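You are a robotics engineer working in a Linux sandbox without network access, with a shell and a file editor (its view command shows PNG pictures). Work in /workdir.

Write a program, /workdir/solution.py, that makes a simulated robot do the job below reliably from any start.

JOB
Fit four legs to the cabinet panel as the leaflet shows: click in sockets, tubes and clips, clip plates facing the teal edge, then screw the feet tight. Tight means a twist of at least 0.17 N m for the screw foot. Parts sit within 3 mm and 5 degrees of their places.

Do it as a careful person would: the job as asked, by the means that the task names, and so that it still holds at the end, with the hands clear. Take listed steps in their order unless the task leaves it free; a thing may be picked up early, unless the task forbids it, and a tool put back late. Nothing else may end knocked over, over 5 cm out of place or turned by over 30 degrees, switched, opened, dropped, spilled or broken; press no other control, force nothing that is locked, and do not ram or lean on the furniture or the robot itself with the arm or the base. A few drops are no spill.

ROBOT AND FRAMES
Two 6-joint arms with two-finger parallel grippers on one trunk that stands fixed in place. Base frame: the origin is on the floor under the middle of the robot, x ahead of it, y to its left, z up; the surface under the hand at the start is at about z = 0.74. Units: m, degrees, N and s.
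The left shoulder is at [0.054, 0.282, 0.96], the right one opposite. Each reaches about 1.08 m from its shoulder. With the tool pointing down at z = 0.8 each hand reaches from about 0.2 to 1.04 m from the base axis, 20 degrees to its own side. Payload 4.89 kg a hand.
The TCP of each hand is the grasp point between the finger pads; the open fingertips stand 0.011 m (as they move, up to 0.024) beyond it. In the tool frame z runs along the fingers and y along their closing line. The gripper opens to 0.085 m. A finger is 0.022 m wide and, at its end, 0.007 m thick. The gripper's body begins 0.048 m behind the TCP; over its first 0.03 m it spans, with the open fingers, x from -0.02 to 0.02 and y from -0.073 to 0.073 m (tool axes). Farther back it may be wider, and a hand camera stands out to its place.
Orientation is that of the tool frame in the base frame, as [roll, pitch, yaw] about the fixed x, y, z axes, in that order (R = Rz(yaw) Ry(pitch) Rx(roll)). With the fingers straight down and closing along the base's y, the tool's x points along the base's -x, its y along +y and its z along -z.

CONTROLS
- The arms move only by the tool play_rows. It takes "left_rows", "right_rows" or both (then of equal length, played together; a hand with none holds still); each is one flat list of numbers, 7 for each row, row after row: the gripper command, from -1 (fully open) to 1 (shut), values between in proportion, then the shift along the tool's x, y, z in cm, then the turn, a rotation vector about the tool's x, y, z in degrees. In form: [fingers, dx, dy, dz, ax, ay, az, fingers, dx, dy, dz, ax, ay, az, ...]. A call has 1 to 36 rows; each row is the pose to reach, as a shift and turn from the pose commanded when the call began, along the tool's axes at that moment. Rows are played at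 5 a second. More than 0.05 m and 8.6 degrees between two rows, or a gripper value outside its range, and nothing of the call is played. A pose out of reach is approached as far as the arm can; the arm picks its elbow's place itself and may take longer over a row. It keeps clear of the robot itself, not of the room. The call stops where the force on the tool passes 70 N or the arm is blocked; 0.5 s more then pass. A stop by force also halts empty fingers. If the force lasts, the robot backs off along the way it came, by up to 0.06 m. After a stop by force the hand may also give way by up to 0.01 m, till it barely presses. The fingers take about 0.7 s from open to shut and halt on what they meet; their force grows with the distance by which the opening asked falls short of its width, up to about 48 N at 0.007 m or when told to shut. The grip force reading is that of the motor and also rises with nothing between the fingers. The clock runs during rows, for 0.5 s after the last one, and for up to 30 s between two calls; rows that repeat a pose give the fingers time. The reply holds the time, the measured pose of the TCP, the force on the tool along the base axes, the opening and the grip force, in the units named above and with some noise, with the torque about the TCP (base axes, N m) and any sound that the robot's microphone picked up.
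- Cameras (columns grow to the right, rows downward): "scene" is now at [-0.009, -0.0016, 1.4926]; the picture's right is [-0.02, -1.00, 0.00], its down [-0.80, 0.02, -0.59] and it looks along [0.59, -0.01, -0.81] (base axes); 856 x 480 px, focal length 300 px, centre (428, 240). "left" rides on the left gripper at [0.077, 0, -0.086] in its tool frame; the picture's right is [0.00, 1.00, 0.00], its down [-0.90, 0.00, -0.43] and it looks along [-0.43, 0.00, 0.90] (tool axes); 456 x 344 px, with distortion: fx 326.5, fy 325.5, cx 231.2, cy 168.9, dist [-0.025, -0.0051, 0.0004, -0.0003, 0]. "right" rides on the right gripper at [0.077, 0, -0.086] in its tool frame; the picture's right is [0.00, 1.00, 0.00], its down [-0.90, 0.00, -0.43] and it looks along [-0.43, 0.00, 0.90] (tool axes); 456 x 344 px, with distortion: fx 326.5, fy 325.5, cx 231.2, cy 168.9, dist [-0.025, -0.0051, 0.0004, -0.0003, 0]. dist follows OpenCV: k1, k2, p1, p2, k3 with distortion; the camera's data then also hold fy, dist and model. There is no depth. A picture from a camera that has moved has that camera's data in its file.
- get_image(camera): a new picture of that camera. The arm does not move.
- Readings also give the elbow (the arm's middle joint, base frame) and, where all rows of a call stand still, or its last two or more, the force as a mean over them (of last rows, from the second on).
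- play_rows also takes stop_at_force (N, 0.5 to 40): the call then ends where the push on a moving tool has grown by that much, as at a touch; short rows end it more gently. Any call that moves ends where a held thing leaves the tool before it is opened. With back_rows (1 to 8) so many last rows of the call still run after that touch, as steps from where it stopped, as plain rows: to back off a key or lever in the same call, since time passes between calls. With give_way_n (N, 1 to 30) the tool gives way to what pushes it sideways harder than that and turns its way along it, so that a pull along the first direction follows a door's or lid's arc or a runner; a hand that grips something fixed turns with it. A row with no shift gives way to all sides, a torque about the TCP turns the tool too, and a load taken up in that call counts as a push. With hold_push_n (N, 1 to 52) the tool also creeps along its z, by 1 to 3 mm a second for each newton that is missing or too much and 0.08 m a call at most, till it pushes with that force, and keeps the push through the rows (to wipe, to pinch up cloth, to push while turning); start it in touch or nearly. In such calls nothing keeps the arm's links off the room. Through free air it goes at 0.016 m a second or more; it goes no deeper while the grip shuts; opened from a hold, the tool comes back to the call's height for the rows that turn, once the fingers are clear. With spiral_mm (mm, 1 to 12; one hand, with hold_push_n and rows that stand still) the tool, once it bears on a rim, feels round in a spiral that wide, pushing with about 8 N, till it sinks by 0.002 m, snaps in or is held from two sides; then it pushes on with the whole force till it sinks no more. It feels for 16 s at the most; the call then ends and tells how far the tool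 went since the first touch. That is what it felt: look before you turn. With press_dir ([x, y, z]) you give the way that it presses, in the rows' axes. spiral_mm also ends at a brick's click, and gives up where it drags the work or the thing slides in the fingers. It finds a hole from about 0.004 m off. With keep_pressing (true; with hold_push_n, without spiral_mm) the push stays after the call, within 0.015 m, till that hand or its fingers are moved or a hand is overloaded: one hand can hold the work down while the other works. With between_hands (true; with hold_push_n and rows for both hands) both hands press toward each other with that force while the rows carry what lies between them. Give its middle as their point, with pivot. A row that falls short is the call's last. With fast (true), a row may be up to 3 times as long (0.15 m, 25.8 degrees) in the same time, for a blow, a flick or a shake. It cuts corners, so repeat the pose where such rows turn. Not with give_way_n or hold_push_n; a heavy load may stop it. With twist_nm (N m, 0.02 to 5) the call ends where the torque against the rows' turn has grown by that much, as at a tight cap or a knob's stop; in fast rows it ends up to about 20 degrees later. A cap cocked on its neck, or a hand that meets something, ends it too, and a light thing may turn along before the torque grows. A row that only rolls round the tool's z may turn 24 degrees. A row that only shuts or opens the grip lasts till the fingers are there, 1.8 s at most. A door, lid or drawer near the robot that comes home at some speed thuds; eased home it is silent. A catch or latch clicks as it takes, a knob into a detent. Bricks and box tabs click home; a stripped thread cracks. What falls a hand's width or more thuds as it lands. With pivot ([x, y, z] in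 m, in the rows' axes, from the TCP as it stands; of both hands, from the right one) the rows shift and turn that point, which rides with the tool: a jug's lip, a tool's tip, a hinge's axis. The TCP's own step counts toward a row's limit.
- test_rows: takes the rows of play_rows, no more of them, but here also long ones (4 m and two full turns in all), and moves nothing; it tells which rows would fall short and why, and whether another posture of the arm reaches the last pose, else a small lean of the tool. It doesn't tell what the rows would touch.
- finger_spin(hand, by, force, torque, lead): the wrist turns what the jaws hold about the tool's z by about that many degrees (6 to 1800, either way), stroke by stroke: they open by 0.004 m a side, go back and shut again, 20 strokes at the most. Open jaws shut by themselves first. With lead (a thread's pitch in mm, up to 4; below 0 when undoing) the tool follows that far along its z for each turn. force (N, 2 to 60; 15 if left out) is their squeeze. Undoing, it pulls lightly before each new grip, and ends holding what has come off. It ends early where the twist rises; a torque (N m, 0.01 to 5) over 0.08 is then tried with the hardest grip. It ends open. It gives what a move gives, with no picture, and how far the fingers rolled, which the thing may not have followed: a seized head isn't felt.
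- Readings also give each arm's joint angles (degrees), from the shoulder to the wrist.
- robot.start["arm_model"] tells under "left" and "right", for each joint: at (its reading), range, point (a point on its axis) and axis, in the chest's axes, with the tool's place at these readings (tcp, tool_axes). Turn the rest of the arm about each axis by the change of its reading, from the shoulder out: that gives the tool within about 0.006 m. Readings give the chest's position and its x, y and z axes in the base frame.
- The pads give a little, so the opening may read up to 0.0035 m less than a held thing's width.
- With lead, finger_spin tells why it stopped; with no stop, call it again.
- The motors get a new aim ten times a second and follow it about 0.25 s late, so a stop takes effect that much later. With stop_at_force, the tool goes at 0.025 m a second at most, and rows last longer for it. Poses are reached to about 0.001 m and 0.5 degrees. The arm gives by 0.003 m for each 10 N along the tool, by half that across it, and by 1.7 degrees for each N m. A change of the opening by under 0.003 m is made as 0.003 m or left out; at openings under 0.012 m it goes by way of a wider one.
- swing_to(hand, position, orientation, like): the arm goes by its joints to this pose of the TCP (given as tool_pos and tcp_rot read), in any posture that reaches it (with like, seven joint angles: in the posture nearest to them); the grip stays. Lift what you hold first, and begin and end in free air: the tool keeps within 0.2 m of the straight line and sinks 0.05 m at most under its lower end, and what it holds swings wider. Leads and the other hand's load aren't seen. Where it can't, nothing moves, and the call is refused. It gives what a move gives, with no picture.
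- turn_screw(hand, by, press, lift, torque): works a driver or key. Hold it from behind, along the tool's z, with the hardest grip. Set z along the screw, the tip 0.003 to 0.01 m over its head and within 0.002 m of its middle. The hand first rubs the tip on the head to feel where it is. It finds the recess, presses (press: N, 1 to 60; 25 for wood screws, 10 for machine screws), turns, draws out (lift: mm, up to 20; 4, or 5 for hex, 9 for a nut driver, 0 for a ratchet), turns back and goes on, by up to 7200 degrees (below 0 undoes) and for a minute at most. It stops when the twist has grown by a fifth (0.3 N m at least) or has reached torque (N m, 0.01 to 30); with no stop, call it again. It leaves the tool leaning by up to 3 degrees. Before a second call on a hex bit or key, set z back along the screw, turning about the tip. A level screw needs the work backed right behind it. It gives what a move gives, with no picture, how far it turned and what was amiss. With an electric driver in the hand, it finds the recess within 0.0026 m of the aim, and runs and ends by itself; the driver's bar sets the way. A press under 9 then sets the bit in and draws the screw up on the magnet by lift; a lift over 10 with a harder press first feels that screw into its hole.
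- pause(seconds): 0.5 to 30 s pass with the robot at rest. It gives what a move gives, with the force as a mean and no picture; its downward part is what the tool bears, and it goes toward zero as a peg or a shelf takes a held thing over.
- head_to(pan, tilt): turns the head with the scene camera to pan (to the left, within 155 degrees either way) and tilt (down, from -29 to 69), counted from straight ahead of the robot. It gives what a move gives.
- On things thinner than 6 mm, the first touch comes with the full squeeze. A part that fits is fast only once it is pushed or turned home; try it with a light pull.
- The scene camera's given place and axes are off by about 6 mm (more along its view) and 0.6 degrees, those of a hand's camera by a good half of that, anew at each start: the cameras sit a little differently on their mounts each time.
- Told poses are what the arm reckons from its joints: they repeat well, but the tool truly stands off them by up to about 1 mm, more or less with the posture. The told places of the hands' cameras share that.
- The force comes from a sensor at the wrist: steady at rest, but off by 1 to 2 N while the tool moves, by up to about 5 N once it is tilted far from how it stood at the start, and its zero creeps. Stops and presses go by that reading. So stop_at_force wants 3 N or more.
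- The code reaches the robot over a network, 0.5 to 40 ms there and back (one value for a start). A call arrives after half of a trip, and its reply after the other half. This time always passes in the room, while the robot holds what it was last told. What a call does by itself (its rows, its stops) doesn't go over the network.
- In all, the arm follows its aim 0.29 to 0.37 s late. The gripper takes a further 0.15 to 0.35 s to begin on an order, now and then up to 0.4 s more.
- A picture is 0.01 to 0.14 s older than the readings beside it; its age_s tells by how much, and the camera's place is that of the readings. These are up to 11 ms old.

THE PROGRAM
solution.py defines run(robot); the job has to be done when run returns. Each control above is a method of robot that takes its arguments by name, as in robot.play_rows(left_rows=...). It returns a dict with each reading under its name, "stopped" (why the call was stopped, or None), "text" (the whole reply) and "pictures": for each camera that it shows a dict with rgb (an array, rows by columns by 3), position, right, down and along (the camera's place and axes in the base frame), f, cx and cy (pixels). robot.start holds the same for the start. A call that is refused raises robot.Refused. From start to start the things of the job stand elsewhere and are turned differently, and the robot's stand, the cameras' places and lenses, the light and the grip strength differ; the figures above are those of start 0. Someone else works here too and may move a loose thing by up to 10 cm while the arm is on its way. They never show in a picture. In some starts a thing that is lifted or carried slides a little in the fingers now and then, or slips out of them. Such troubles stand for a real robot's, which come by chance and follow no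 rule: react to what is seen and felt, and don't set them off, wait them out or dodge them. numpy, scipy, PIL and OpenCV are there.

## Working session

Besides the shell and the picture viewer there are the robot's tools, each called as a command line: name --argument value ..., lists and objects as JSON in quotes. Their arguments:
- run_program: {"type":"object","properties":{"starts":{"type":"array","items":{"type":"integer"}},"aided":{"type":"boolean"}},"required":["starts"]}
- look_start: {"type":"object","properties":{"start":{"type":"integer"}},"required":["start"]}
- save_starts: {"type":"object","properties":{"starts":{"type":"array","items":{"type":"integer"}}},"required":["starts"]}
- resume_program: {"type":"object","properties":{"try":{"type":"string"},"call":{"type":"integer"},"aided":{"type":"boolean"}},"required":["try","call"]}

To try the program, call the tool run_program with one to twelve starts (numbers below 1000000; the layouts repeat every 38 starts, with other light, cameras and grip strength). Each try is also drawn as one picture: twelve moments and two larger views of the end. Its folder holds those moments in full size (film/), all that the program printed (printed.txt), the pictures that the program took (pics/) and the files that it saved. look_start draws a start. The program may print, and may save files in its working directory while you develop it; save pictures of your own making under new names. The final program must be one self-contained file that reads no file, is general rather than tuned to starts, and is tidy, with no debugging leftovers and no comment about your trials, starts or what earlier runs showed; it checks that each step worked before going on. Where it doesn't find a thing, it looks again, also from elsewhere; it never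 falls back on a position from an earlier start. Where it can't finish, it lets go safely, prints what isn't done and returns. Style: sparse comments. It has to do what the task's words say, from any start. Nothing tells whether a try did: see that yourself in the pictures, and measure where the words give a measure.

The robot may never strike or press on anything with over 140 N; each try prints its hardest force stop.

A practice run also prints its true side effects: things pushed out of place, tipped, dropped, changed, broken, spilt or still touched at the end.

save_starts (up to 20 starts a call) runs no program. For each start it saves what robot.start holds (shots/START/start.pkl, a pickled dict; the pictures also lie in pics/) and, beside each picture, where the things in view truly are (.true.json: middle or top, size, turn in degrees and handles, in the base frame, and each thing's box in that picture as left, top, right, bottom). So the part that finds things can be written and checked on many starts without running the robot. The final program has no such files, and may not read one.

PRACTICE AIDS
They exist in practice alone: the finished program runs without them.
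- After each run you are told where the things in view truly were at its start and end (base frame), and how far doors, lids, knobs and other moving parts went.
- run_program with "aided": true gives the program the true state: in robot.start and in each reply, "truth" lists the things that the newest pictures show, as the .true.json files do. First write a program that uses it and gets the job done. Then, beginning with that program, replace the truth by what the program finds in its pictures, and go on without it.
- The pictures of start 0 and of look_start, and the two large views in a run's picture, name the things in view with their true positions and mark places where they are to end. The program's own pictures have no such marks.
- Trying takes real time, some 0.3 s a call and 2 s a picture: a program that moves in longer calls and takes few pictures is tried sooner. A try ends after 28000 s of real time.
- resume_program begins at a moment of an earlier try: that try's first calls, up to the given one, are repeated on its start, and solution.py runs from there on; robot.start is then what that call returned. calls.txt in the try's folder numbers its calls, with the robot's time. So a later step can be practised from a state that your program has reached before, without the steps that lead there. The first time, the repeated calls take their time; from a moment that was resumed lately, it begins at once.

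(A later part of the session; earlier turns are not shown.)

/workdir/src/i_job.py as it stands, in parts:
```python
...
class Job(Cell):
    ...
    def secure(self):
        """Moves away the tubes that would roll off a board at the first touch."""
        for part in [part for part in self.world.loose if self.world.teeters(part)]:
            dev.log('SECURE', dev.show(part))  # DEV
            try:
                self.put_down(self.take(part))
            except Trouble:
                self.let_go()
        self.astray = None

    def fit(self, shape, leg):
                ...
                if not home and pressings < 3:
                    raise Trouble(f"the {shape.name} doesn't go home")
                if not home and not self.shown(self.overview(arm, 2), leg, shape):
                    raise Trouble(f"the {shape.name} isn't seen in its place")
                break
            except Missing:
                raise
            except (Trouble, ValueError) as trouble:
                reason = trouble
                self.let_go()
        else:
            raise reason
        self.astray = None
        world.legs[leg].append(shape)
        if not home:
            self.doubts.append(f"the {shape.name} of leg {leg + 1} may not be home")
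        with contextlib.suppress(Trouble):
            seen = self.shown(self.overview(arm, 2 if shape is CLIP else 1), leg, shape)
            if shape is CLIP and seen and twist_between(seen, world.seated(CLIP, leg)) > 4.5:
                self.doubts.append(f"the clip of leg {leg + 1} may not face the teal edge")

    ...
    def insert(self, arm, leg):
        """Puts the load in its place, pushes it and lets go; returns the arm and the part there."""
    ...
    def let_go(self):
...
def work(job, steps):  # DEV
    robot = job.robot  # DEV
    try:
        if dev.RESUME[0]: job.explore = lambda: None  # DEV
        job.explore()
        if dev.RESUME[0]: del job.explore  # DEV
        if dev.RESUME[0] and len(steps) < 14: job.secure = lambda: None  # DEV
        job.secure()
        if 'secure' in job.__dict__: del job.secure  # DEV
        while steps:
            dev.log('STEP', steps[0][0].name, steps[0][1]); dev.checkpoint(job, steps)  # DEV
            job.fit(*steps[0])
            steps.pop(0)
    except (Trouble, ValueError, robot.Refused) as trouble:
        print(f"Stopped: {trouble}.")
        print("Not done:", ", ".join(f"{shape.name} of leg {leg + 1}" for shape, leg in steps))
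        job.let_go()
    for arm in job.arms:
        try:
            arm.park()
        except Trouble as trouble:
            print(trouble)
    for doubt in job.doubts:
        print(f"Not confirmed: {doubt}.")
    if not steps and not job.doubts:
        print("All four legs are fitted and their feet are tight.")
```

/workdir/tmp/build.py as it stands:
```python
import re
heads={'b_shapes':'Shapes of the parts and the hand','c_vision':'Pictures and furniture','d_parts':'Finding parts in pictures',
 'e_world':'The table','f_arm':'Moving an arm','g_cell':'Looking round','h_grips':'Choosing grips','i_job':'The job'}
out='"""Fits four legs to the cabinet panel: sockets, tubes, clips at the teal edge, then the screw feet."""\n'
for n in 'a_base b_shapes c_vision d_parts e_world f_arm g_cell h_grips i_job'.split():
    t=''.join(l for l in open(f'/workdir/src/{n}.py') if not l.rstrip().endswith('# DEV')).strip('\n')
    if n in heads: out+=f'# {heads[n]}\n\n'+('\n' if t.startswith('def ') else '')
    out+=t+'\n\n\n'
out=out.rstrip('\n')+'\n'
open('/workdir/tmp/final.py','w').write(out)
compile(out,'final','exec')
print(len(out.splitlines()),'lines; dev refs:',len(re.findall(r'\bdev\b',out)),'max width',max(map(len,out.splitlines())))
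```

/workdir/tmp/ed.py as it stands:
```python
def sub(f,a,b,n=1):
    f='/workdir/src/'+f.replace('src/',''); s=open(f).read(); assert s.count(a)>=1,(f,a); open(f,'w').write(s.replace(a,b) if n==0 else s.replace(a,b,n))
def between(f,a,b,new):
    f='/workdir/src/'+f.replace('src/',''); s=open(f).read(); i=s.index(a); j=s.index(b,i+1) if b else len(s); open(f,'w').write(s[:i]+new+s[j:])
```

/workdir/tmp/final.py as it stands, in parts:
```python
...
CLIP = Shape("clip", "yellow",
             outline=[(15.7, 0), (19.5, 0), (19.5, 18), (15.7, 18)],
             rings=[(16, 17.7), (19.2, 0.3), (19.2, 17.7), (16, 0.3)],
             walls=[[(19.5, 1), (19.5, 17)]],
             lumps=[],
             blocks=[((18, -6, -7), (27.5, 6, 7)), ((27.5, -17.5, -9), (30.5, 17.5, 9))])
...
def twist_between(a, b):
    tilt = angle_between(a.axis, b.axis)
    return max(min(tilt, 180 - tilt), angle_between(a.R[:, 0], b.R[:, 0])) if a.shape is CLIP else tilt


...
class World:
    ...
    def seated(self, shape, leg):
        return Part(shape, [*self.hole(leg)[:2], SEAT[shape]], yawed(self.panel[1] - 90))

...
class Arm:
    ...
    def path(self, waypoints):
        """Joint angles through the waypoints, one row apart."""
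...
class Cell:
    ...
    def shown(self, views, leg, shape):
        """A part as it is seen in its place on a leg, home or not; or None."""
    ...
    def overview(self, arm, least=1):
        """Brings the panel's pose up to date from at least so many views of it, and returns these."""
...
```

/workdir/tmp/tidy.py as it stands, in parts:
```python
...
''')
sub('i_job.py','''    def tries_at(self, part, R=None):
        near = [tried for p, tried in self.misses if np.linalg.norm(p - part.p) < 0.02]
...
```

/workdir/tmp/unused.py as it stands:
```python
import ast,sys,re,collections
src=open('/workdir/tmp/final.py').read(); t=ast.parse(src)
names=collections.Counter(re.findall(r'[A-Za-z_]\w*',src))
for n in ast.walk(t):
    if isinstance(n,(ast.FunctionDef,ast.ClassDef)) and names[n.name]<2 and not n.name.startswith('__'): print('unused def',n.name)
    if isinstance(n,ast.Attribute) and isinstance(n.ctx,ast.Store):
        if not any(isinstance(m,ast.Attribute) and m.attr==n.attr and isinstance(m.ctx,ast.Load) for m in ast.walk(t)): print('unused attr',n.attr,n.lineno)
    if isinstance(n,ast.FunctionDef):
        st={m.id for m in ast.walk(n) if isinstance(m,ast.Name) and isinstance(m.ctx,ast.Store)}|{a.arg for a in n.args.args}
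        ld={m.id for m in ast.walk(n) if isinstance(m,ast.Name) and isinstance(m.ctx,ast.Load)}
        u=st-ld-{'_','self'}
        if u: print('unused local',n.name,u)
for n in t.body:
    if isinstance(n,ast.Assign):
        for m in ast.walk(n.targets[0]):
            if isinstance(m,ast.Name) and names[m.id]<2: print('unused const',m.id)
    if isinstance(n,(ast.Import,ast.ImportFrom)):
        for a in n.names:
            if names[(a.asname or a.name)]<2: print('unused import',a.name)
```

run_program --starts '[2000,2001,2002,2003]' --aided false

```text
start 2000: the program ran to its end; ended at 1212 s after 699 calls; force stops 0; side effects: none; picture: runs/042_start2000/film.png
truly, at the start (base frame, m): cabinet bottom panel middle [0.475, 0.05, 0.749], turned -90.0 degrees; leg socket middle [0.356, 0.342, 0.771], turned -25.0 degrees; leg tube middle [0.393, 0.22, 0.758], turned -89.0 degrees; screw foot middle [0.575, 0.254, 0.773], turned -105.0 degrees; plinth clip middle [0.492, 0.456, 0.761], turned -94.0 degrees; leg socket middle [0.322, -0.158, 0.759], turned 25.0 degrees; leg tube middle [0.506, -0.136, 0.766], turned 48.0 degrees; screw foot middle [0.453, -0.419, 0.761], turned 15.0 degrees; plinth clip middle [0.489, -0.345, 0.761], turned -90.0 degrees; leg socket middle [0.407, 0.437, 0.773], turned -94.0 degrees; leg tube middle [0.487, 0.366, 0.79], turned -94.0 degrees; screw foot middle [0.576, 0.425, 0.775], turned -94.0 degrees; leg socket middle [0.405, -0.32, 0.773], turned -90.0 degrees; leg tube middle [0.49, -0.255, 0.79], turned -90.0 degrees; screw foot middle [0.575, -0.32, 0.775], turned -90.0 degrees; parts board middle [0.473, 0.382, 0.758], turned -94.0 degrees
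truly, at the end (base frame, m): cabinet bottom panel middle [0.475, 0.051, 0.749], turned -90.0 degrees; leg socket middle [0.552, 0.155, 0.765], turned 107.0 degrees; leg tube middle [0.552, 0.155, 0.801], turned -138.0 degrees; screw foot middle [0.407, 0.156, 0.838], turned -113.0 degrees; plinth clip middle [0.401, 0.156, 0.806], turned -90.0 degrees; leg socket middle [0.551, -0.055, 0.765], turned 157.0 degrees; leg tube middle [0.407, 0.156, 0.801], turned -151.0 degrees; screw foot middle [0.551, -0.055, 0.838], turned 37.0 degrees; plinth clip middle [0.4, -0.054, 0.806], turned -91.0 degrees; leg socket middle [0.407, 0.156, 0.765], turned -108.0 degrees; leg tube middle [0.406, -0.054, 0.801], turned -97.0 degrees; screw foot middle [0.406, -0.054, 0.838], turned -88.0 degrees; leg socket middle [0.406, -0.054, 0.765], turned -80.0 degrees; leg tube middle [0.551, -0.055, 0.801], turned -62.0 degrees; screw foot middle [0.552, 0.155, 0.838], turned -6.0 degrees
All four legs are fitted and their feet are tight.

start 2001: the program ran to its end; ended at 1208 s after 658 calls; force stops 0; side effects: none; picture: runs/042_start2001/film.png
truly, at the start (base frame, m): cabinet bottom panel middle [0.528, 0.011, 0.749], turned -85.0 degrees; leg socket middle [0.393, 0.249, 0.771], turned -15.0 degrees; leg tube middle [0.555, 0.231, 0.77], turned -68.0 degrees; screw foot middle [0.619, 0.29, 0.775], turned -90.0 degrees; plinth clip middle [0.529, 0.429, 0.761], turned -62.0 degrees; leg socket middle [0.367, -0.334, 0.759], turned -24.0 degrees; leg tube middle [0.63, -0.213, 0.769], turned -120.0 degrees; screw foot middle [0.402, -0.225, 0.773], turned -123.0 degrees; plinth clip middle [0.572, -0.436, 0.761], turned -139.0 degrees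; leg socket middle [0.449, 0.39, 0.773], turned -90.0 degrees; leg tube middle [0.534, 0.325, 0.79], turned -90.0 degrees; screw foot middle [0.619, 0.39, 0.775], turned -90.0 degrees; leg socket middle [0.455, -0.392, 0.773], turned -90.0 degrees; leg tube middle [0.557, -0.356, 0.77], turned -86.0 degrees; screw foot middle [0.761, -0.364, 0.761], turned 38.0 degrees; parts board middle [0.525, -0.342, 0.758], turned -90.0 degrees
truly, at the end (base frame, m): cabinet bottom panel middle [0.528, 0.011, 0.749], turned -85.0 degrees; leg socket middle [0.469, -0.1, 0.765], turned -155.0 degrees; leg tube middle [0.594, 0.123, 0.801], turned 32.0 degrees; screw foot middle [0.469, -0.1, 0.838], turned -84.0 degrees; plinth clip middle [0.444, 0.109, 0.806], turned -85.0 degrees; leg socket middle [0.594, 0.123, 0.765], turned -50.0 degrees; leg tube middle [0.469, -0.1, 0.801], turned -165.0 degrees; screw foot middle [0.449, 0.109, 0.838], turned -123.0 degrees; plinth clip middle [0.463, -0.1, 0.806], turned -84.0 degrees; leg socket middle [0.449, 0.109, 0.765], turned -90.0 degrees; leg tube middle [0.449, 0.109, 0.801], turned -120.0 degrees; screw foot middle [0.613, -0.086, 0.838], turned -170.0 degrees; leg socket middle [0.613, -0.086, 0.765], turned -92.0 degrees; leg tube middle [0.613, -0.086, 0.801], turned -92.0 degrees; screw foot middle [0.594, 0.123, 0.838], turned 45.0 degrees
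All four legs are fitted and their feet are tight.

start 2002: the program ran to its end; ended at 1276 s after 698 calls; force stops 0; side effects: none; picture: runs/042_start2002/film.png
truly, at the start (base frame, m): cabinet bottom panel middle [0.481, -0.103, 0.749], turned -9.0 degrees; leg socket middle [0.421, 0.09, 0.767], turned 112.0 degrees; leg tube middle [0.532, 0.116, 0.77], turned 9.0 degrees; screw foot middle [0.595, 0.097, 0.773], turned -76.0 degrees; plinth clip middle [0.518, 0.314, 0.761], turned 177.0 degrees; leg socket middle [0.369, -0.41, 0.759], turned -144.0 degrees; leg tube middle [0.525, -0.316, 0.77], turned -105.0 degrees; screw foot middle [0.682, -0.421, 0.761], turned -64.0 degrees; plinth clip middle [0.539, -0.495, 0.761], turned -90.0 degrees; leg socket middle [0.455, 0.27, 0.773], turned -90.0 degrees; leg tube middle [0.57, 0.227, 0.77], turned 6.0 degrees; screw foot middle [0.548, 0.417, 0.761], turned 96.0 degrees; leg socket middle [0.455, -0.47, 0.773], turned -90.0 degrees; leg tube middle [0.556, -0.432, 0.77], turned -105.0 degrees; screw foot middle [0.654, -0.537, 0.773], turned -85.0 degrees; parts board middle [0.525, -0.42, 0.758], turned -90.0 degrees
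truly, at the end (base frame, m): cabinet bottom panel middle [0.484, -0.106, 0.749], turned -9.0 degrees; leg socket middle [0.392, -0.015, 0.765], turned 88.0 degrees; leg tube middle [0.599, -0.047, 0.801], turned -176.0 degrees; screw foot middle [0.599, -0.047, 0.838], turned -55.0 degrees; plinth clip middle [0.369, -0.164, 0.806], turned -8.0 degrees; leg socket middle [0.599, -0.047, 0.765], turned -45.0 degrees; leg tube middle [0.392, -0.015, 0.801], turned -165.0 degrees; screw foot middle [0.37, -0.159, 0.838], turned -51.0 degrees; plinth clip middle [0.577, -0.196, 0.806], turned -8.0 degrees; leg socket middle [0.37, -0.159, 0.765], turned -117.0 degrees; leg tube middle [0.577, -0.19, 0.801], turned 107.0 degrees; screw foot middle [0.392, -0.015, 0.838], turned 138.0 degrees; leg socket middle [0.577, -0.19, 0.765], turned -18.0 degrees; leg tube middle [0.37, -0.159, 0.801], turned -149.0 degrees; screw foot middle [0.577, -0.19, 0.838], turned -56.0 degrees
All four legs are fitted and their feet are tight.

start 2003: the program ran to its end; ended at 1285 s after 714 calls; force stops 0; side effects: none; picture: runs/042_start2003/film.png
truly, at the start (base frame, m): cabinet bottom panel middle [0.435, -0.059, 0.749], turned -94.0 degrees; leg socket middle [0.347, 0.195, 0.771], turned 144.0 degrees; leg tube middle [0.558, 0.394, 0.77], turned 178.0 degrees; screw foot middle [0.462, 0.177, 0.773], turned -145.0 degrees; plinth clip middle [0.474, 0.342, 0.761], turned -90.0 degrees; leg socket middle [0.408, -0.318, 0.773], turned -93.0 degrees; leg tube middle [0.407, -0.49, 0.77], turned -9.0 degrees; screw foot middle [0.32, -0.287, 0.761], turned -26.0 degrees; plinth clip middle [0.483, -0.429, 0.761], turned 79.0 degrees;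 leg socket middle [0.39, 0.317, 0.773], turned -90.0 degrees; leg tube middle [0.49, 0.283, 0.77], turned 172.0 degrees; screw foot middle [0.56, 0.317, 0.775], turned -90.0 degrees; leg socket middle [0.402, -0.417, 0.773], turned -93.0 degrees; leg tube middle [0.49, -0.358, 0.79], turned -93.0 degrees; screw foot middle [0.571, -0.427, 0.775], turned -93.0 degrees; parts board middle [0.474, -0.372, 0.758], turned -93.0 degrees
truly, at the end (base frame, m): cabinet bottom panel middle [0.436, -0.059, 0.749], turned -94.0 degrees; leg socket middle [0.52, 0.04, 0.765], turned -158.0 degrees; leg tube middle [0.359, -0.159, 0.801], turned -1.0 degrees; screw foot middle [0.359, -0.159, 0.838], turned -167.0 degrees; plinth clip middle [0.354, -0.159, 0.806], turned -94.0 degrees; leg socket middle [0.359, -0.159, 0.765], turned -80.0 degrees; leg tube middle [0.504, -0.17, 0.801], turned -108.0 degrees; screw foot middle [0.375, 0.05, 0.838], turned -6.0 degrees; plinth clip middle [0.369, 0.051, 0.806], turned -94.0 degrees; leg socket middle [0.375, 0.05, 0.765], turned -93.0 degrees; leg tube middle [0.52, 0.04, 0.801], turned 104.0 degrees; screw foot middle [0.52, 0.04, 0.838], turned -112.0 degrees; leg socket middle [0.504, -0.17, 0.765], turned -92.0 degrees; leg tube middle [0.375, 0.05, 0.801], turned -90.0 degrees; screw foot middle [0.504, -0.17, 0.838], turned -46.0 degrees
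All four legs are fitted and their feet are tight.
```

```bash
cd /workdir; cmp solution.py tmp/final.py && echo same; ls runs | tail -6; ls runs/042_start2000; tail -3 runs/042_start2000/calls.txt; cat runs/042_start2000/printed.txt
```

```text
same
041_start1093
041_start1094
042_start2000
042_start2001
042_start2002
042_start2003
calls.txt
film
film.png
pics
printed.txt
solution.py
697 1205.9 s get_image
698 1206.4 s test_rows
699 1211.9 s play_rows
All four legs are fitted and their feet are tight.
```

View /workdir/runs/042_start2002/film.png

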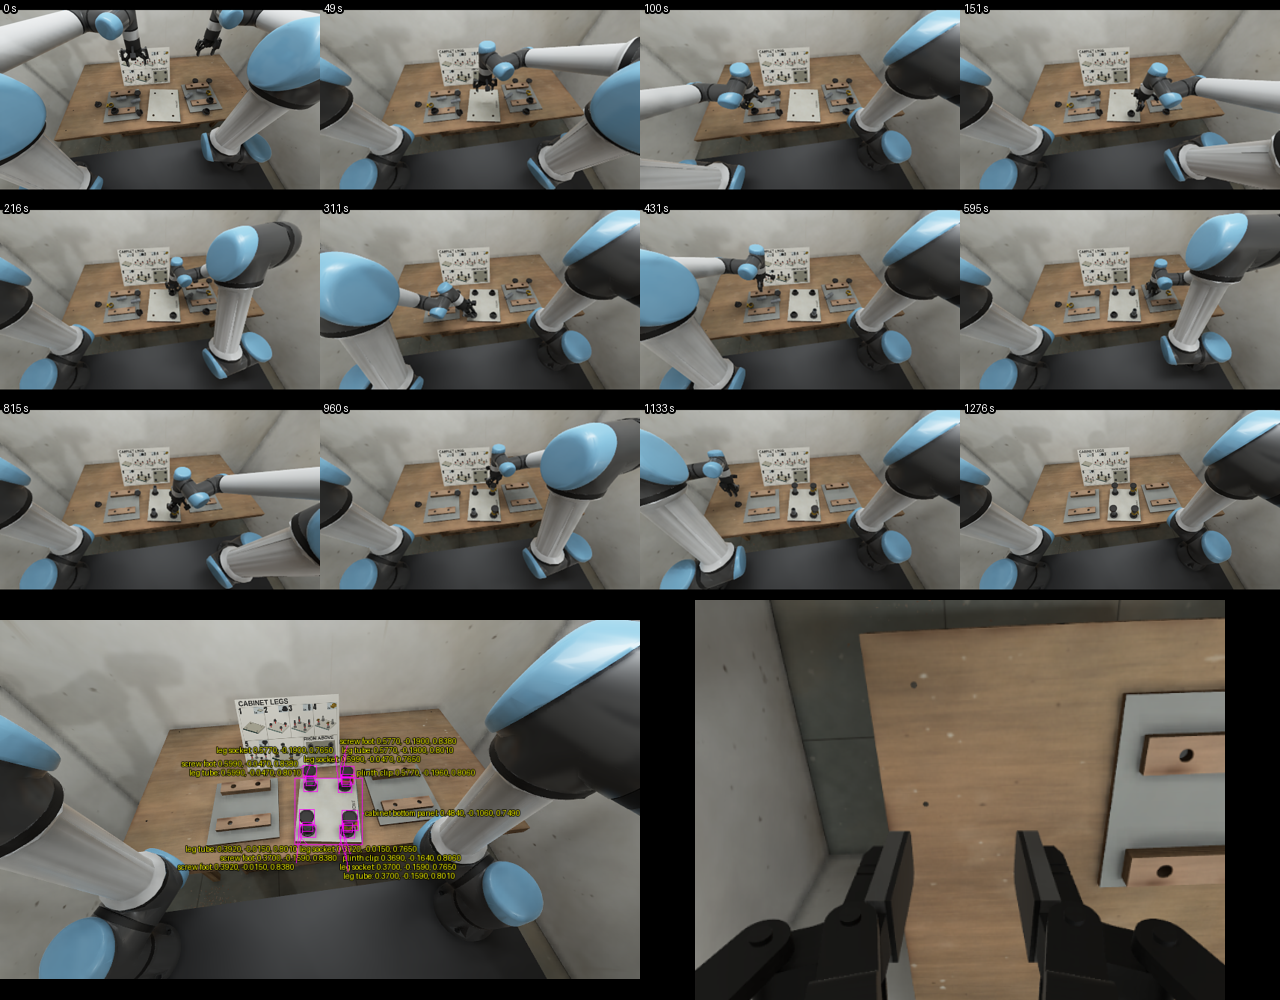

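```bash
cd /workdir; cat > tmp/tidy2.py <<'E'
import sys; sys.path.insert(0,'/workdir/tmp')
from ed import *
sub('i_job.py','''                reason = trouble
''','''                reason = trouble
                print(f"Trying again: {trouble}.")
''')
sub('i_job.py','''            except Trouble:
                self.let_go()
        self.astray = None
''','''            except Trouble as trouble:
                print(f"A tube on a board's edge wasn't moved: {trouble}.")
                self.let_go()
        self.astray = None
''')
sub('i_job.py','''            seen = self.shown(self.overview(arm, 2 if shape is CLIP else 1), leg, shape)
            if shape is CLIP and seen and twist_between(seen, world.seated(CLIP, leg)) > 4.5:
''','''            views = self.overview(arm, 2 if shape is CLIP else 1)
            seen = shape is CLIP and self.shown(views, leg, shape)
            if seen and twist_between(seen, world.seated(CLIP, leg)) > 4.5:
''')
E
python tmp/tidy2.py; python tmp/build.py; python tmp/unused.py; diff solution.py tmp/final.py; cp tmp/final.py solution.py
```

```text
1935 lines; dev refs: 0 max width 126
unused def run
1586c1586,1587
<             except Trouble:
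---
>             except Trouble as trouble:
>                 print(f"A tube on a board's edge wasn't moved: {trouble}.")
1608a1610
>                 print(f"Trying again: {trouble}.")
1617,1618c1619,1621
<             seen = self.shown(self.overview(arm, 2 if shape is CLIP else 1), leg, shape)
<             if shape is CLIP and seen and twist_between(seen, world.seated(CLIP, leg)) > 4.5:
---
>             views = self.overview(arm, 2 if shape is CLIP else 1)
>             seen = shape is CLIP and self.shown(views, leg, shape)
>             if seen and twist_between(seen, world.seated(CLIP, leg)) > 4.5:
```

run_program --starts '[2004,2005,2006,2007,2008,2009,2010,2011,2012,2013]' --aided false

```text
start 2004: the program ran to its end; ended at 1233 s after 678 calls; force stops 0; side effects: none; picture: runs/043_start2004/film.png
truly, at the start (base frame, m): cabinet bottom panel middle [0.471, -0.113, 0.749], turned -88.0 degrees; leg socket middle [0.316, 0.243, 0.759], turned -88.0 degrees; leg tube middle [0.342, 0.102, 0.77], turned 129.0 degrees; screw foot middle [0.57, 0.123, 0.773], turned 117.0 degrees; plinth clip middle [0.481, 0.315, 0.761], turned -87.0 degrees; leg socket middle [0.318, -0.368, 0.759], turned -126.0 degrees; leg tube middle [0.476, -0.333, 0.77], turned -123.0 degrees; screw foot middle [0.575, -0.37, 0.775], turned -90.0 degrees; plinth clip middle [0.489, -0.495, 0.761], turned -90.0 degrees; leg socket middle [0.398, 0.286, 0.773], turned -87.0 degrees; leg tube middle [0.486, 0.225, 0.79], turned -87.0 degrees; screw foot middle [0.568, 0.293, 0.775], turned -87.0 degrees; leg socket middle [0.405, -0.47, 0.773], turned -90.0 degrees; leg tube middle [0.49, -0.405, 0.79], turned -90.0 degrees; screw foot middle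 [0.575, -0.47, 0.775], turned -90.0 degrees; parts board middle [0.475, -0.42, 0.758], turned -90.0 degrees
truly, at the end (base frame, m): cabinet bottom panel middle [0.473, -0.115, 0.749], turned -89.0 degrees; leg socket middle [0.546, -0.008, 0.765], turned -73.0 degrees; leg tube middle [0.551, -0.218, 0.801], turned -2.0 degrees; screw foot middle [0.406, -0.221, 0.838], turned 100.0 degrees; plinth clip middle [0.396, -0.011, 0.806], turned -88.0 degrees; leg socket middle [0.551, -0.218, 0.765], turned -159.0 degrees; leg tube middle [0.546, -0.008, 0.801], turned -95.0 degrees; screw foot middle [0.551, -0.218, 0.838], turned -69.0 degrees; plinth clip middle [0.4, -0.221, 0.806], turned -89.0 degrees; leg socket middle [0.401, -0.011, 0.765], turned -93.0 degrees; leg tube middle [0.401, -0.011, 0.801], turned -89.0 degrees; screw foot middle [0.401, -0.011, 0.838], turned -86.0 degrees; leg socket middle [0.406, -0.221, 0.765], turned -77.0 degrees; leg tube middle [0.406, -0.221, 0.801], turned -88.0 degrees; screw foot middle [0.546, -0.008, 0.838], turned -5.0 degrees
All four legs are fitted and their feet are tight.

start 2005: the program ran to its end; ended at 1178 s after 643 calls; force stops 0; side effects: none; picture: runs/043_start2005/film.png
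truly, at the start (base frame, m): cabinet bottom panel middle [0.504, -0.007, 0.749], turned -88.0 degrees; leg socket middle [0.48, 0.169, 0.766], turned -6.0 degrees; leg tube middle [0.424, 0.494, 0.759], turned 74.0 degrees; screw foot middle [0.578, 0.233, 0.773], turned 35.0 degrees; plinth clip middle [0.547, 0.406, 0.761], turned -91.0 degrees; leg socket middle [0.393, -0.238, 0.771], turned -128.0 degrees; leg tube middle [0.539, -0.252, 0.77], turned 171.0 degrees; screw foot middle [0.703, -0.455, 0.757], turned 80.0 degrees; plinth clip middle [0.519, -0.433, 0.761], turned 158.0 degrees; leg socket middle [0.462, 0.382, 0.773], turned -91.0 degrees; leg tube middle [0.52, 0.32, 0.77], turned 46.0 degrees; screw foot middle [0.632, 0.38, 0.775], turned -91.0 degrees; leg socket middle [0.455, -0.364, 0.773], turned -93.0 degrees; leg tube middle [0.543, -0.304, 0.79], turned -93.0 degrees; screw foot middle [0.625, -0.373, 0.775], turned -93.0 degrees; parts board middle [0.532, 0.331, 0.758], turned -91.0 degrees
truly, at the end (base frame, m): cabinet bottom panel middle [0.504, -0.007, 0.749], turned -88.0 degrees; leg socket middle [0.431, 0.095, 0.765], turned 62.0 degrees; leg tube middle [0.585, -0.108, 0.801], turned 169.0 degrees; screw foot middle [0.44, -0.114, 0.838], turned 39.0 degrees; plinth clip middle [0.434, -0.114, 0.806], turned -89.0 degrees; leg socket middle [0.576, 0.101, 0.765], turned -43.0 degrees; leg tube middle [0.576, 0.101, 0.801], turned -105.0 degrees; screw foot middle [0.576, 0.101, 0.838], turned -160.0 degrees; plinth clip middle [0.425, 0.095, 0.806], turned -87.0 degrees; leg socket middle [0.44, -0.114, 0.765], turned -174.0 degrees; leg tube middle [0.44, -0.114, 0.801], turned 45.0 degrees; screw foot middle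 [0.585, -0.108, 0.838], turned -95.0 degrees; leg socket middle [0.585, -0.108, 0.765], turned -93.0 degrees; leg tube middle [0.431, 0.095, 0.801], turned -21.0 degrees; screw foot middle [0.431, 0.095, 0.838], turned -27.0 degrees
All four legs are fitted and their feet are tight.

start 2006: the program ran to its end; ended at 1401 s after 1101 calls; force stops 0; side effects: none; picture: runs/043_start2006/film.png
truly, at the start (base frame, m): cabinet bottom panel middle [0.444, 0.013, 0.749], turned -92.0 degrees; leg socket middle [0.463, 0.288, 0.771], turned -163.0 degrees; leg tube middle [0.28, 0.3, 0.758], turned 75.0 degrees; screw foot middle [0.304, 0.24, 0.757], turned -18.0 degrees; plinth clip middle [0.489, 0.395, 0.761], turned -90.0 degrees; leg socket middle [0.353, -0.422, 0.771], turned -23.0 degrees; leg tube middle [0.34, -0.15, 0.764], turned 91.0 degrees; screw foot middle [0.292, -0.292, 0.757], turned 109.0 degrees; plinth clip middle [0.475, -0.371, 0.761], turned -92.0 degrees; leg socket middle [0.405, 0.37, 0.773], turned -90.0 degrees; leg tube middle [0.571, 0.441, 0.769], turned -101.0 degrees; screw foot middle [0.575, 0.37, 0.775], turned -90.0 degrees; leg socket middle [0.392, -0.344, 0.773], turned -92.0 degrees; leg tube middle [0.484, -0.302, 0.77], turned 18.0 degrees; screw foot middle [0.561, -0.349, 0.775], turned -92.0 degrees; parts board middle [0.463, -0.296, 0.758], turned -92.0 degrees
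truly, at the end (base frame, m): cabinet bottom panel middle [0.447, 0.012, 0.749], turned -92.0 degrees; leg socket middle [0.374, -0.09, 0.765], turned -169.0 degrees; leg tube middle [0.527, 0.114, 0.801], turned 97.0 degrees; screw foot middle [0.519, -0.096, 0.838], turned -32.0 degrees; plinth clip middle [0.377, 0.12, 0.806], turned -92.0 degrees; leg socket middle [0.519, -0.096, 0.765], turned 0.0 degrees; leg tube middle [0.374, -0.09, 0.801], turned 2.0 degrees; screw foot middle [0.527, 0.114, 0.838], turned -52.0 degrees; plinth clip middle [0.368, -0.09, 0.806], turned -92.0 degrees; leg socket middle [0.382, 0.119, 0.765], turned -91.0 degrees; leg tube middle [0.519, -0.096, 0.801], turned 121.0 degrees; screw foot middle [0.382, 0.119, 0.838], turned -82.0 degrees; leg socket middle [0.527, 0.114, 0.765], turned -97.0 degrees; leg tube middle [0.382, 0.119, 0.801], turned -120.0 degrees; screw foot middle [0.374, -0.09, 0.838], turned -12.0 degrees
Trying again: the right arm was stopped on its way.
Trying again: the fingers don't get hold of the foot.
All four legs are fitted and their feet are tight.

start 2007: the program ran to its end; ended at 1233 s after 679 calls; force stops 0; side effects: none; picture: runs/043_start2007/film.png
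truly, at the start (base frame, m): cabinet bottom panel middle [0.587, -0.005, 0.749], turned -89.0 degrees; leg socket middle [0.439, 0.27, 0.771], turned 80.0 degrees; leg tube middle [0.652, 0.191, 0.77], turned 55.0 degrees; screw foot middle [0.604, 0.55, 0.761], turned 95.0 degrees; plinth clip middle [0.57, 0.393, 0.761], turned -88.0 degrees; leg socket middle [0.447, -0.235, 0.771], turned 159.0 degrees; leg tube middle [0.44, -0.309, 0.77], turned -23.0 degrees; screw foot middle [0.588, -0.206, 0.773], turned -174.0 degrees; plinth clip middle [0.589, -0.395, 0.761], turned -90.0 degrees; leg socket middle [0.487, 0.366, 0.773], turned -88.0 degrees; leg tube middle [0.576, 0.307, 0.77], turned -74.0 degrees; screw foot middle [0.657, 0.371, 0.775], turned -88.0 degrees; leg socket middle [0.51, -0.475, 0.766], turned 77.0 degrees; leg tube middle [0.585, -0.292, 0.77], turned -132.0 degrees; screw foot middle [0.675, -0.37, 0.775], turned -90.0 degrees; parts board middle [0.575, -0.32, 0.758], turned -90.0 degrees
truly, at the end (base frame, m): cabinet bottom panel middle [0.588, -0.003, 0.749], turned -88.0 degrees; leg socket middle [0.667, -0.106, 0.765], turned -23.0 degrees; leg tube middle [0.516, 0.099, 0.801], turned 53.0 degrees; screw foot middle [0.667, -0.106, 0.838], turned 160.0 degrees; plinth clip middle [0.517, -0.111, 0.806], turned -88.0 degrees; leg socket middle [0.522, -0.11, 0.765], turned -174.0 degrees; leg tube middle [0.667, -0.106, 0.801], turned -100.0 degrees; screw foot middle [0.66, 0.104, 0.838], turned -171.0 degrees; plinth clip middle [0.51, 0.099, 0.806], turned -88.0 degrees; leg socket middle [0.516, 0.099, 0.765], turned -96.0 degrees; leg tube middle [0.66, 0.104, 0.801], turned 61.0 degrees; screw foot middle [0.522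, -0.11, 0.838], turned -89.0 degrees; leg socket middle [0.66, 0.104, 0.765], turned 72.0 degrees; leg tube middle [0.522, -0.11, 0.801], turned -149.0 degrees; screw foot middle [0.516, 0.099, 0.838], turned -74.0 degrees
Trying again: the fingers don't get hold of the foot.
All four legs are fitted and their feet are tight.

start 2008: the program ran to its end; ended at 1241 s after 680 calls; force stops 0; side effects: none; picture: runs/043_start2008/film.png
truly, at the start (base frame, m): cabinet bottom panel middle [0.443, -0.016, 0.749], turned -170.0 degrees; leg socket middle [0.477, 0.18, 0.759], turned 87.0 degrees; leg tube middle [0.31, 0.417, 0.762], turned 135.0 degrees; screw foot middle [0.403, 0.191, 0.773], turned 105.0 degrees; plinth clip middle [0.504, 0.407, 0.761], turned -43.0 degrees; leg socket middle [0.359, -0.296, 0.771], turned 145.0 degrees; leg tube middle [0.337, -0.209, 0.77], turned -118.0 degrees; screw foot middle [0.563, -0.446, 0.773], turned -71.0 degrees; plinth clip middle [0.489, -0.395, 0.761], turned -90.0 degrees; leg socket middle [0.405, 0.475, 0.766], turned -149.0 degrees; leg tube middle [0.49, 0.305, 0.79], turned -90.0 degrees; screw foot middle [0.575, 0.37, 0.775], turned -90.0 degrees; leg socket middle [0.425, -0.481, 0.766], turned 7.0 degrees; leg tube middle [0.49, -0.305, 0.79], turned -90.0 degrees; screw foot middle [0.705, -0.356, 0.761], turned -72.0 degrees; leaflet middle [0.782, 0.065, 0.873], turned -94.0 degrees
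truly, at the end (base frame, m): cabinet bottom panel middle [0.444, -0.019, 0.749], turned -171.0 degrees; leg socket middle [0.536, 0.066, 0.765], turned 94.0 degrees; leg tube middle [0.352, -0.11, 0.801], turned 16.0 degrees; screw foot middle [0.536, 0.066, 0.838], turned 78.0 degrees; plinth clip middle [0.535, 0.072, 0.806], turned -171.0 degrees; leg socket middle [0.559, -0.077, 0.765], turned -120.0 degrees; leg tube middle [0.559, -0.077, 0.801], turned -88.0 degrees; screw foot middle [0.352, -0.11, 0.838], turned -55.0 degrees; plinth clip middle [0.328, 0.039, 0.806], turned -171.0 degrees; leg socket middle [0.329, 0.033, 0.765], turned 32.0 degrees; leg tube middle [0.536, 0.066, 0.801], turned -92.0 degrees; screw foot middle [0.329, 0.033, 0.838], turned -153.0 degrees; leg socket middle [0.352, -0.11, 0.765], turned 103.0 degrees; leg tube middle [0.329, 0.033, 0.801], turned -78.0 degrees; screw foot middle [0.559, -0.077, 0.838], turned 89.0 degrees
Trying again: the socket can't be brought to its place.
All four legs are fitted and their feet are tight.

start 2009: the program ran to its end; ended at 1307 s after 734 calls; force stops 0; side effects: none; picture: runs/043_start2009/film.png
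truly, at the start (base frame, m): cabinet bottom panel middle [0.533, 0.002, 0.749], turned -87.0 degrees; leg socket middle [0.405, 0.274, 0.771], turned 40.0 degrees; leg tube middle [0.387, 0.359, 0.77], turned 94.0 degrees; screw foot middle [0.625, 0.27, 0.775], turned -90.0 degrees; plinth clip middle [0.539, 0.395, 0.761], turned -90.0 degrees; leg socket middle [0.461, -0.273, 0.773], turned -92.0 degrees; leg tube middle [0.635, -0.201, 0.77], turned -178.0 degrees; screw foot middle [0.39, -0.262, 0.773], turned -87.0 degrees; plinth clip middle [0.542, -0.401, 0.761], turned -92.0 degrees; leg socket middle [0.438, 0.479, 0.766], turned -7.0 degrees; leg tube middle [0.54, 0.305, 0.79], turned -90.0 degrees; screw foot middle [0.625, 0.37, 0.775], turned -90.0 degrees; leg socket middle [0.458, -0.373, 0.773], turned -92.0 degrees; leg tube middle [0.53, -0.328, 0.77], turned -73.0 degrees; screw foot middle [0.63, -0.524, 0.761], turned 135.0 degrees; parts board middle [0.525, 0.32, 0.758], turned -90.0 degrees
truly, at the end (base frame, m): cabinet bottom panel middle [0.533, 0.004, 0.749], turned -87.0 degrees; leg socket middle [0.614, -0.097, 0.765], turned -58.0 degrees; leg tube middle [0.469, -0.104, 0.801], turned 162.0 degrees; screw foot middle [0.459, 0.106, 0.838], turned -126.0 degrees; plinth clip middle [0.453, 0.106, 0.806], turned -88.0 degrees; leg socket middle [0.459, 0.106, 0.765], turned -28.0 degrees; leg tube middle [0.614, -0.097, 0.801], turned -33.0 degrees; screw foot middle [0.469, -0.104, 0.838], turned -77.0 degrees; plinth clip middle [0.463, -0.104, 0.806], turned -87.0 degrees; leg socket middle [0.604, 0.113, 0.765], turned -108.0 degrees; leg tube middle [0.459, 0.106, 0.801], turned -93.0 degrees; screw foot middle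 [0.614, -0.097, 0.838], turned -130.0 degrees; leg socket middle [0.469, -0.104, 0.765], turned -83.0 degrees; leg tube middle [0.604, 0.113, 0.801], turned -42.0 degrees; screw foot middle [0.604, 0.113, 0.838], turned -140.0 degrees
Trying again: the clip slipped out of the right hand.
All four legs are fitted and their feet are tight.

start 2010: the program ran to its end; ended at 1191 s after 692 calls; force stops 0; side effects: none; picture: runs/043_start2010/film.png
truly, at the start (base frame, m): cabinet bottom panel middle [0.487, -0.007, 0.749], turned -2.0 degrees; leg socket middle [0.536, 0.2, 0.759], turned 67.0 degrees; leg tube middle [0.319, 0.415, 0.759], turned -19.0 degrees; screw foot middle [0.427, 0.19, 0.757], turned -119.0 degrees; plinth clip middle [0.549, 0.419, 0.761], turned -91.0 degrees; leg socket middle [0.372, -0.377, 0.759], turned 106.0 degrees; leg tube middle [0.504, -0.236, 0.77], turned 64.0 degrees; screw foot middle [0.581, -0.231, 0.774], turned -93.0 degrees; plinth clip middle [0.544, -0.411, 0.761], turned 176.0 degrees; leg socket middle [0.465, 0.396, 0.773], turned -91.0 degrees; leg tube middle [0.519, 0.332, 0.77], turned 76.0 degrees; screw foot middle [0.635, 0.392, 0.775], turned -91.0 degrees; leg socket middle [0.455, -0.386, 0.773], turned -87.0 degrees; leg tube middle [0.536, -0.317, 0.79], turned -87.0 degrees; screw foot middle [0.624, -0.378, 0.775], turned -87.0 degrees; parts board middle [0.522, -0.333, 0.758], turned -87.0 degrees
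truly, at the end (base frame, m): cabinet bottom panel middle [0.484, -0.006, 0.749], turned -2.0 degrees; leg socket middle [0.587, -0.078, 0.765], turned 62.0 degrees; leg tube middle [0.382, 0.074, 0.801], turned -44.0 degrees; screw foot middle [0.382, 0.074, 0.838], turned -93.0 degrees; plinth clip middle [0.377, -0.077, 0.806], turned -2.0 degrees; leg socket middle [0.592, 0.067, 0.765], turned 95.0 degrees; leg tube middle [0.592, 0.067, 0.801], turned 180.0 degrees; screw foot middle [0.587, -0.078, 0.838], turned -63.0 degrees; plinth clip middle [0.587, -0.084, 0.806], turned -1.0 degrees; leg socket middle [0.377, -0.071, 0.765], turned -103.0 degrees; leg tube middle [0.587, -0.078, 0.801], turned 46.0 degrees; screw foot middle [0.592, 0.067, 0.838], turned -101.0 degrees; leg socket middle [0.382, 0.074, 0.765], turned -70.0 degrees; leg tube middle [0.377, -0.071, 0.801], turned -41.0 degrees; screw foot middle [0.377, -0.071, 0.838], turned 0.0 degrees
Trying again: the fingers don't get hold of the tube.
All four legs are fitted and their feet are tight.

start 2011: the program ran to its end; ended at 1245 s after 696 calls; force stops 0; side effects: none; picture: runs/043_start2011/film.png
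truly, at the start (base frame, m): cabinet bottom panel middle [0.493, 0.015, 0.749], turned -91.0 degrees; leg socket middle [0.378, 0.271, 0.771], turned -58.0 degrees; leg tube middle [0.521, 0.449, 0.77], turned -133.0 degrees; screw foot middle [0.754, 0.287, 0.761], turned -153.0 degrees; plinth clip middle [0.538, 0.375, 0.761], turned -129.0 degrees; leg socket middle [0.387, -0.288, 0.771], turned -136.0 degrees; leg tube middle [0.535, -0.21, 0.77], turned 82.0 degrees; screw foot middle [0.398, -0.458, 0.773], turned -111.0 degrees; plinth clip middle [0.524, -0.398, 0.761], turned 12.0 degrees; leg socket middle [0.447, 0.368, 0.773], turned -89.0 degrees; leg tube middle [0.515, 0.307, 0.77], turned -21.0 degrees; screw foot middle [0.617, 0.372, 0.775], turned -89.0 degrees; leg socket middle [0.458, -0.382, 0.773], turned -89.0 degrees; leg tube middle [0.629, -0.453, 0.77], turned -19.0 degrees; screw foot middle [0.628, -0.378, 0.775], turned -89.0 degrees; parts board middle [0.518, 0.319, 0.758], turned -89.0 degrees
truly, at the end (base frame, m): cabinet bottom panel middle [0.491, 0.016, 0.749], turned -92.0 degrees; leg socket middle [0.418, -0.086, 0.765], turned -52.0 degrees; leg tube middle [0.418, -0.086, 0.801], turned 73.0 degrees; screw foot middle [0.57, 0.119, 0.838], turned -106.0 degrees; plinth clip middle [0.413, -0.086, 0.806], turned -92.0 degrees; leg socket middle [0.57, 0.119, 0.765], turned -40.0 degrees; leg tube middle [0.425, 0.124, 0.801], turned 44.0 degrees; screw foot middle [0.425, 0.124, 0.838], turned -93.0 degrees; plinth clip middle [0.42, 0.124, 0.806], turned -92.0 degrees; leg socket middle [0.425, 0.124, 0.765], turned -104.0 degrees; leg tube middle [0.57, 0.119, 0.801], turned -31.0 degrees; screw foot middle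 [0.563, -0.091, 0.838], turned -101.0 degrees; leg socket middle [0.563, -0.091, 0.765], turned -92.0 degrees; leg tube middle [0.563, -0.091, 0.801], turned -107.0 degrees; screw foot middle [0.418, -0.086, 0.838], turned -79.0 degrees
All four legs are fitted and their feet are tight.

start 2012: the program ran to its end; ended at 1261 s after 820 calls; force stops 0; side effects: none; picture: runs/043_start2012/film.png
truly, at the start (base frame, m): cabinet bottom panel middle [0.465, 0.047, 0.749], turned -89.0 degrees; leg socket middle [0.359, 0.433, 0.759], turned 103.0 degrees; leg tube middle [0.569, 0.294, 0.769], turned -130.0 degrees; screw foot middle [0.368, 0.292, 0.757], turned -89.0 degrees; plinth clip middle [0.535, 0.473, 0.761], turned 50.0 degrees; leg socket middle [0.515, -0.188, 0.771], turned -104.0 degrees; leg tube middle [0.686, -0.426, 0.758], turned -78.0 degrees; screw foot middle [0.362, -0.226, 0.757], turned -76.0 degrees; plinth clip middle [0.544, -0.343, 0.761], turned -90.0 degrees; leg socket middle [0.459, 0.417, 0.773], turned -87.0 degrees; leg tube middle [0.547, 0.356, 0.79], turned -87.0 degrees; screw foot middle [0.629, 0.425, 0.775], turned -87.0 degrees; leg socket middle [0.449, -0.421, 0.766], turned 80.0 degrees; leg tube middle [0.52, -0.28, 0.77], turned 153.0 degrees; screw foot middle [0.63, -0.318, 0.775], turned -90.0 degrees; parts board middle [0.53, -0.268, 0.758], turned -90.0 degrees
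truly, at the end (base frame, m): cabinet bottom panel middle [0.466, 0.048, 0.749], turned -89.0 degrees; leg socket middle [0.54, 0.154, 0.765], turned 61.0 degrees; leg tube middle [0.54, 0.154, 0.801], turned 89.0 degrees; screw foot middle [0.543, -0.056, 0.838], turned -54.0 degrees; plinth clip middle [0.393, -0.059, 0.806], turned -89.0 degrees; leg socket middle [0.398, -0.058, 0.765], turned -113.0 degrees; leg tube middle [0.398, -0.058, 0.801], turned -101.0 degrees; screw foot middle [0.54, 0.154, 0.838], turned -17.0 degrees; plinth clip middle [0.389, 0.151, 0.806], turned -89.0 degrees; leg socket middle [0.395, 0.152, 0.765], turned -97.0 degrees; leg tube middle [0.395, 0.152, 0.801], turned -133.0 degrees; screw foot middle [0.398, -0.058, 0.838], turned -156.0 degrees; leg socket middle [0.543, -0.056, 0.765], turned -143.0 degrees; leg tube middle [0.543, -0.056, 0.801], turned -172.0 degrees; screw foot middle [0.395, 0.152, 0.838], turned -58.0 degrees
All four legs are fitted and their feet are tight.

start 2013: the program ran to its end; ended at 1211 s after 670 calls; force stops 0; side effects: none; picture: runs/043_start2013/film.png
truly, at the start (base frame, m): cabinet bottom panel middle [0.525, 0.0, 0.749], turned -90.0 degrees; leg socket middle [0.379, 0.204, 0.759], turned -140.0 degrees; leg tube middle [0.329, 0.379, 0.759], turned -179.0 degrees; screw foot middle [0.635, 0.174, 0.77], turned -85.0 degrees; plinth clip middle [0.542, 0.4, 0.761], turned -88.0 degrees; leg socket middle [0.381, -0.353, 0.771], turned -7.0 degrees; leg tube middle [0.381, -0.21, 0.764], turned -147.0 degrees; screw foot middle [0.578, -0.227, 0.773], turned 107.0 degrees; plinth clip middle [0.532, -0.426, 0.761], turned 66.0 degrees; leg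 socket middle [0.458, 0.372, 0.773], turned -88.0 degrees; leg tube middle [0.549, 0.296, 0.77], turned -96.0 degrees; screw foot middle [0.628, 0.377, 0.775], turned -88.0 degrees; leg socket middle [0.448, -0.372, 0.773], turned -96.0 degrees; leg tube middle [0.537, -0.317, 0.77], turned -23.0 degrees; screw foot middle [0.617, -0.39, 0.775], turned -96.0 degrees; parts board middle [0.53, 0.324, 0.758], turned -88.0 degrees
truly, at the end (base frame, m): cabinet bottom panel middle [0.523, 0.002, 0.749], turned -90.0 degrees; leg socket middle [0.454, -0.103, 0.765], turned 158.0 degrees; leg tube middle [0.599, 0.107, 0.801], turned 161.0 degrees; screw foot middle [0.599, 0.107, 0.838], turned 174.0 degrees; plinth clip middle [0.448, 0.107, 0.806], turned -89.0 degrees; leg socket middle [0.599, 0.107, 0.765], turned -22.0 degrees; leg tube middle [0.454, 0.107, 0.801], turned -121.0 degrees; screw foot middle [0.454, 0.107, 0.838], turned 180.0 degrees; plinth clip middle [0.448, -0.103, 0.806], turned -90.0 degrees; leg socket middle [0.454, 0.107, 0.765], turned -91.0 degrees; leg tube middle [0.454, -0.103, 0.801], turned -37.0 degrees; screw foot middle [0.454, -0.103, 0.838], turned -87.0 degrees; leg socket middle [0.599, -0.103, 0.765], turned -98.0 degrees; leg tube middle [0.599, -0.103, 0.801], turned 96.0 degrees; screw foot middle [0.599, -0.103, 0.838], turned -44.0 degrees
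All four legs are fitted and their feet are tight.
```

```bash
cd /workdir; cmp solution.py runs/043_start2006/solution.py && echo same; awk '{print $4}' runs/043_start2006/calls.txt | sort | uniq -c; python - <<'E'
import itertools
L=[l.split() for l in open('/workdir/runs/043_start2006/calls.txt') if l[0].isdigit()]
for k,g in itertools.groupby(L,key=lambda l:l[3]):
    g=list(g)
    if len(g)>8 and k!='play_rows' or k not in('play_rows','test_rows','get_image'): print(k,len(g),g[0][:2],g[-1][:2])
print(L[0], max((len(l) for l in L)))
E
ls runs/043_start2006/film runs/043_start2006/pics | head -30; ls runs/043_start2006/pics | wc -l
```

```text
same
    122 get_image
    497 play_rows
    482 test_rows
test_rows 49 ['607', '1038.6'] ['655', '1040.9']
test_rows 83 ['665', '1063.8'] ['747', '1068.8']
test_rows 121 ['766', '1101.9'] ['886', '1108.0']
test_rows 81 ['953', '1249.1'] ['1033', '1254.1']
['1', '0.2', 's', 'test_rows'] 4
runs/043_start2006/film:
00_0s.png
01_51s.png
02_99s.png
03_170s.png
04_245s.png
05_341s.png
06_468s.png
07_650s.png
08_849s.png
09_1048s.png
10_1223s.png
11_1401s.png

runs/043_start2006/pics:
000_left.json
000_left.png
000_right.json
000_right.png
000_scene.json
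000_scene.png
006_left.json
006_left.png
009_left.json
009_left.png
013_left.json
013_left.png
016_left.json
016_left.png
020_left.json
250
```

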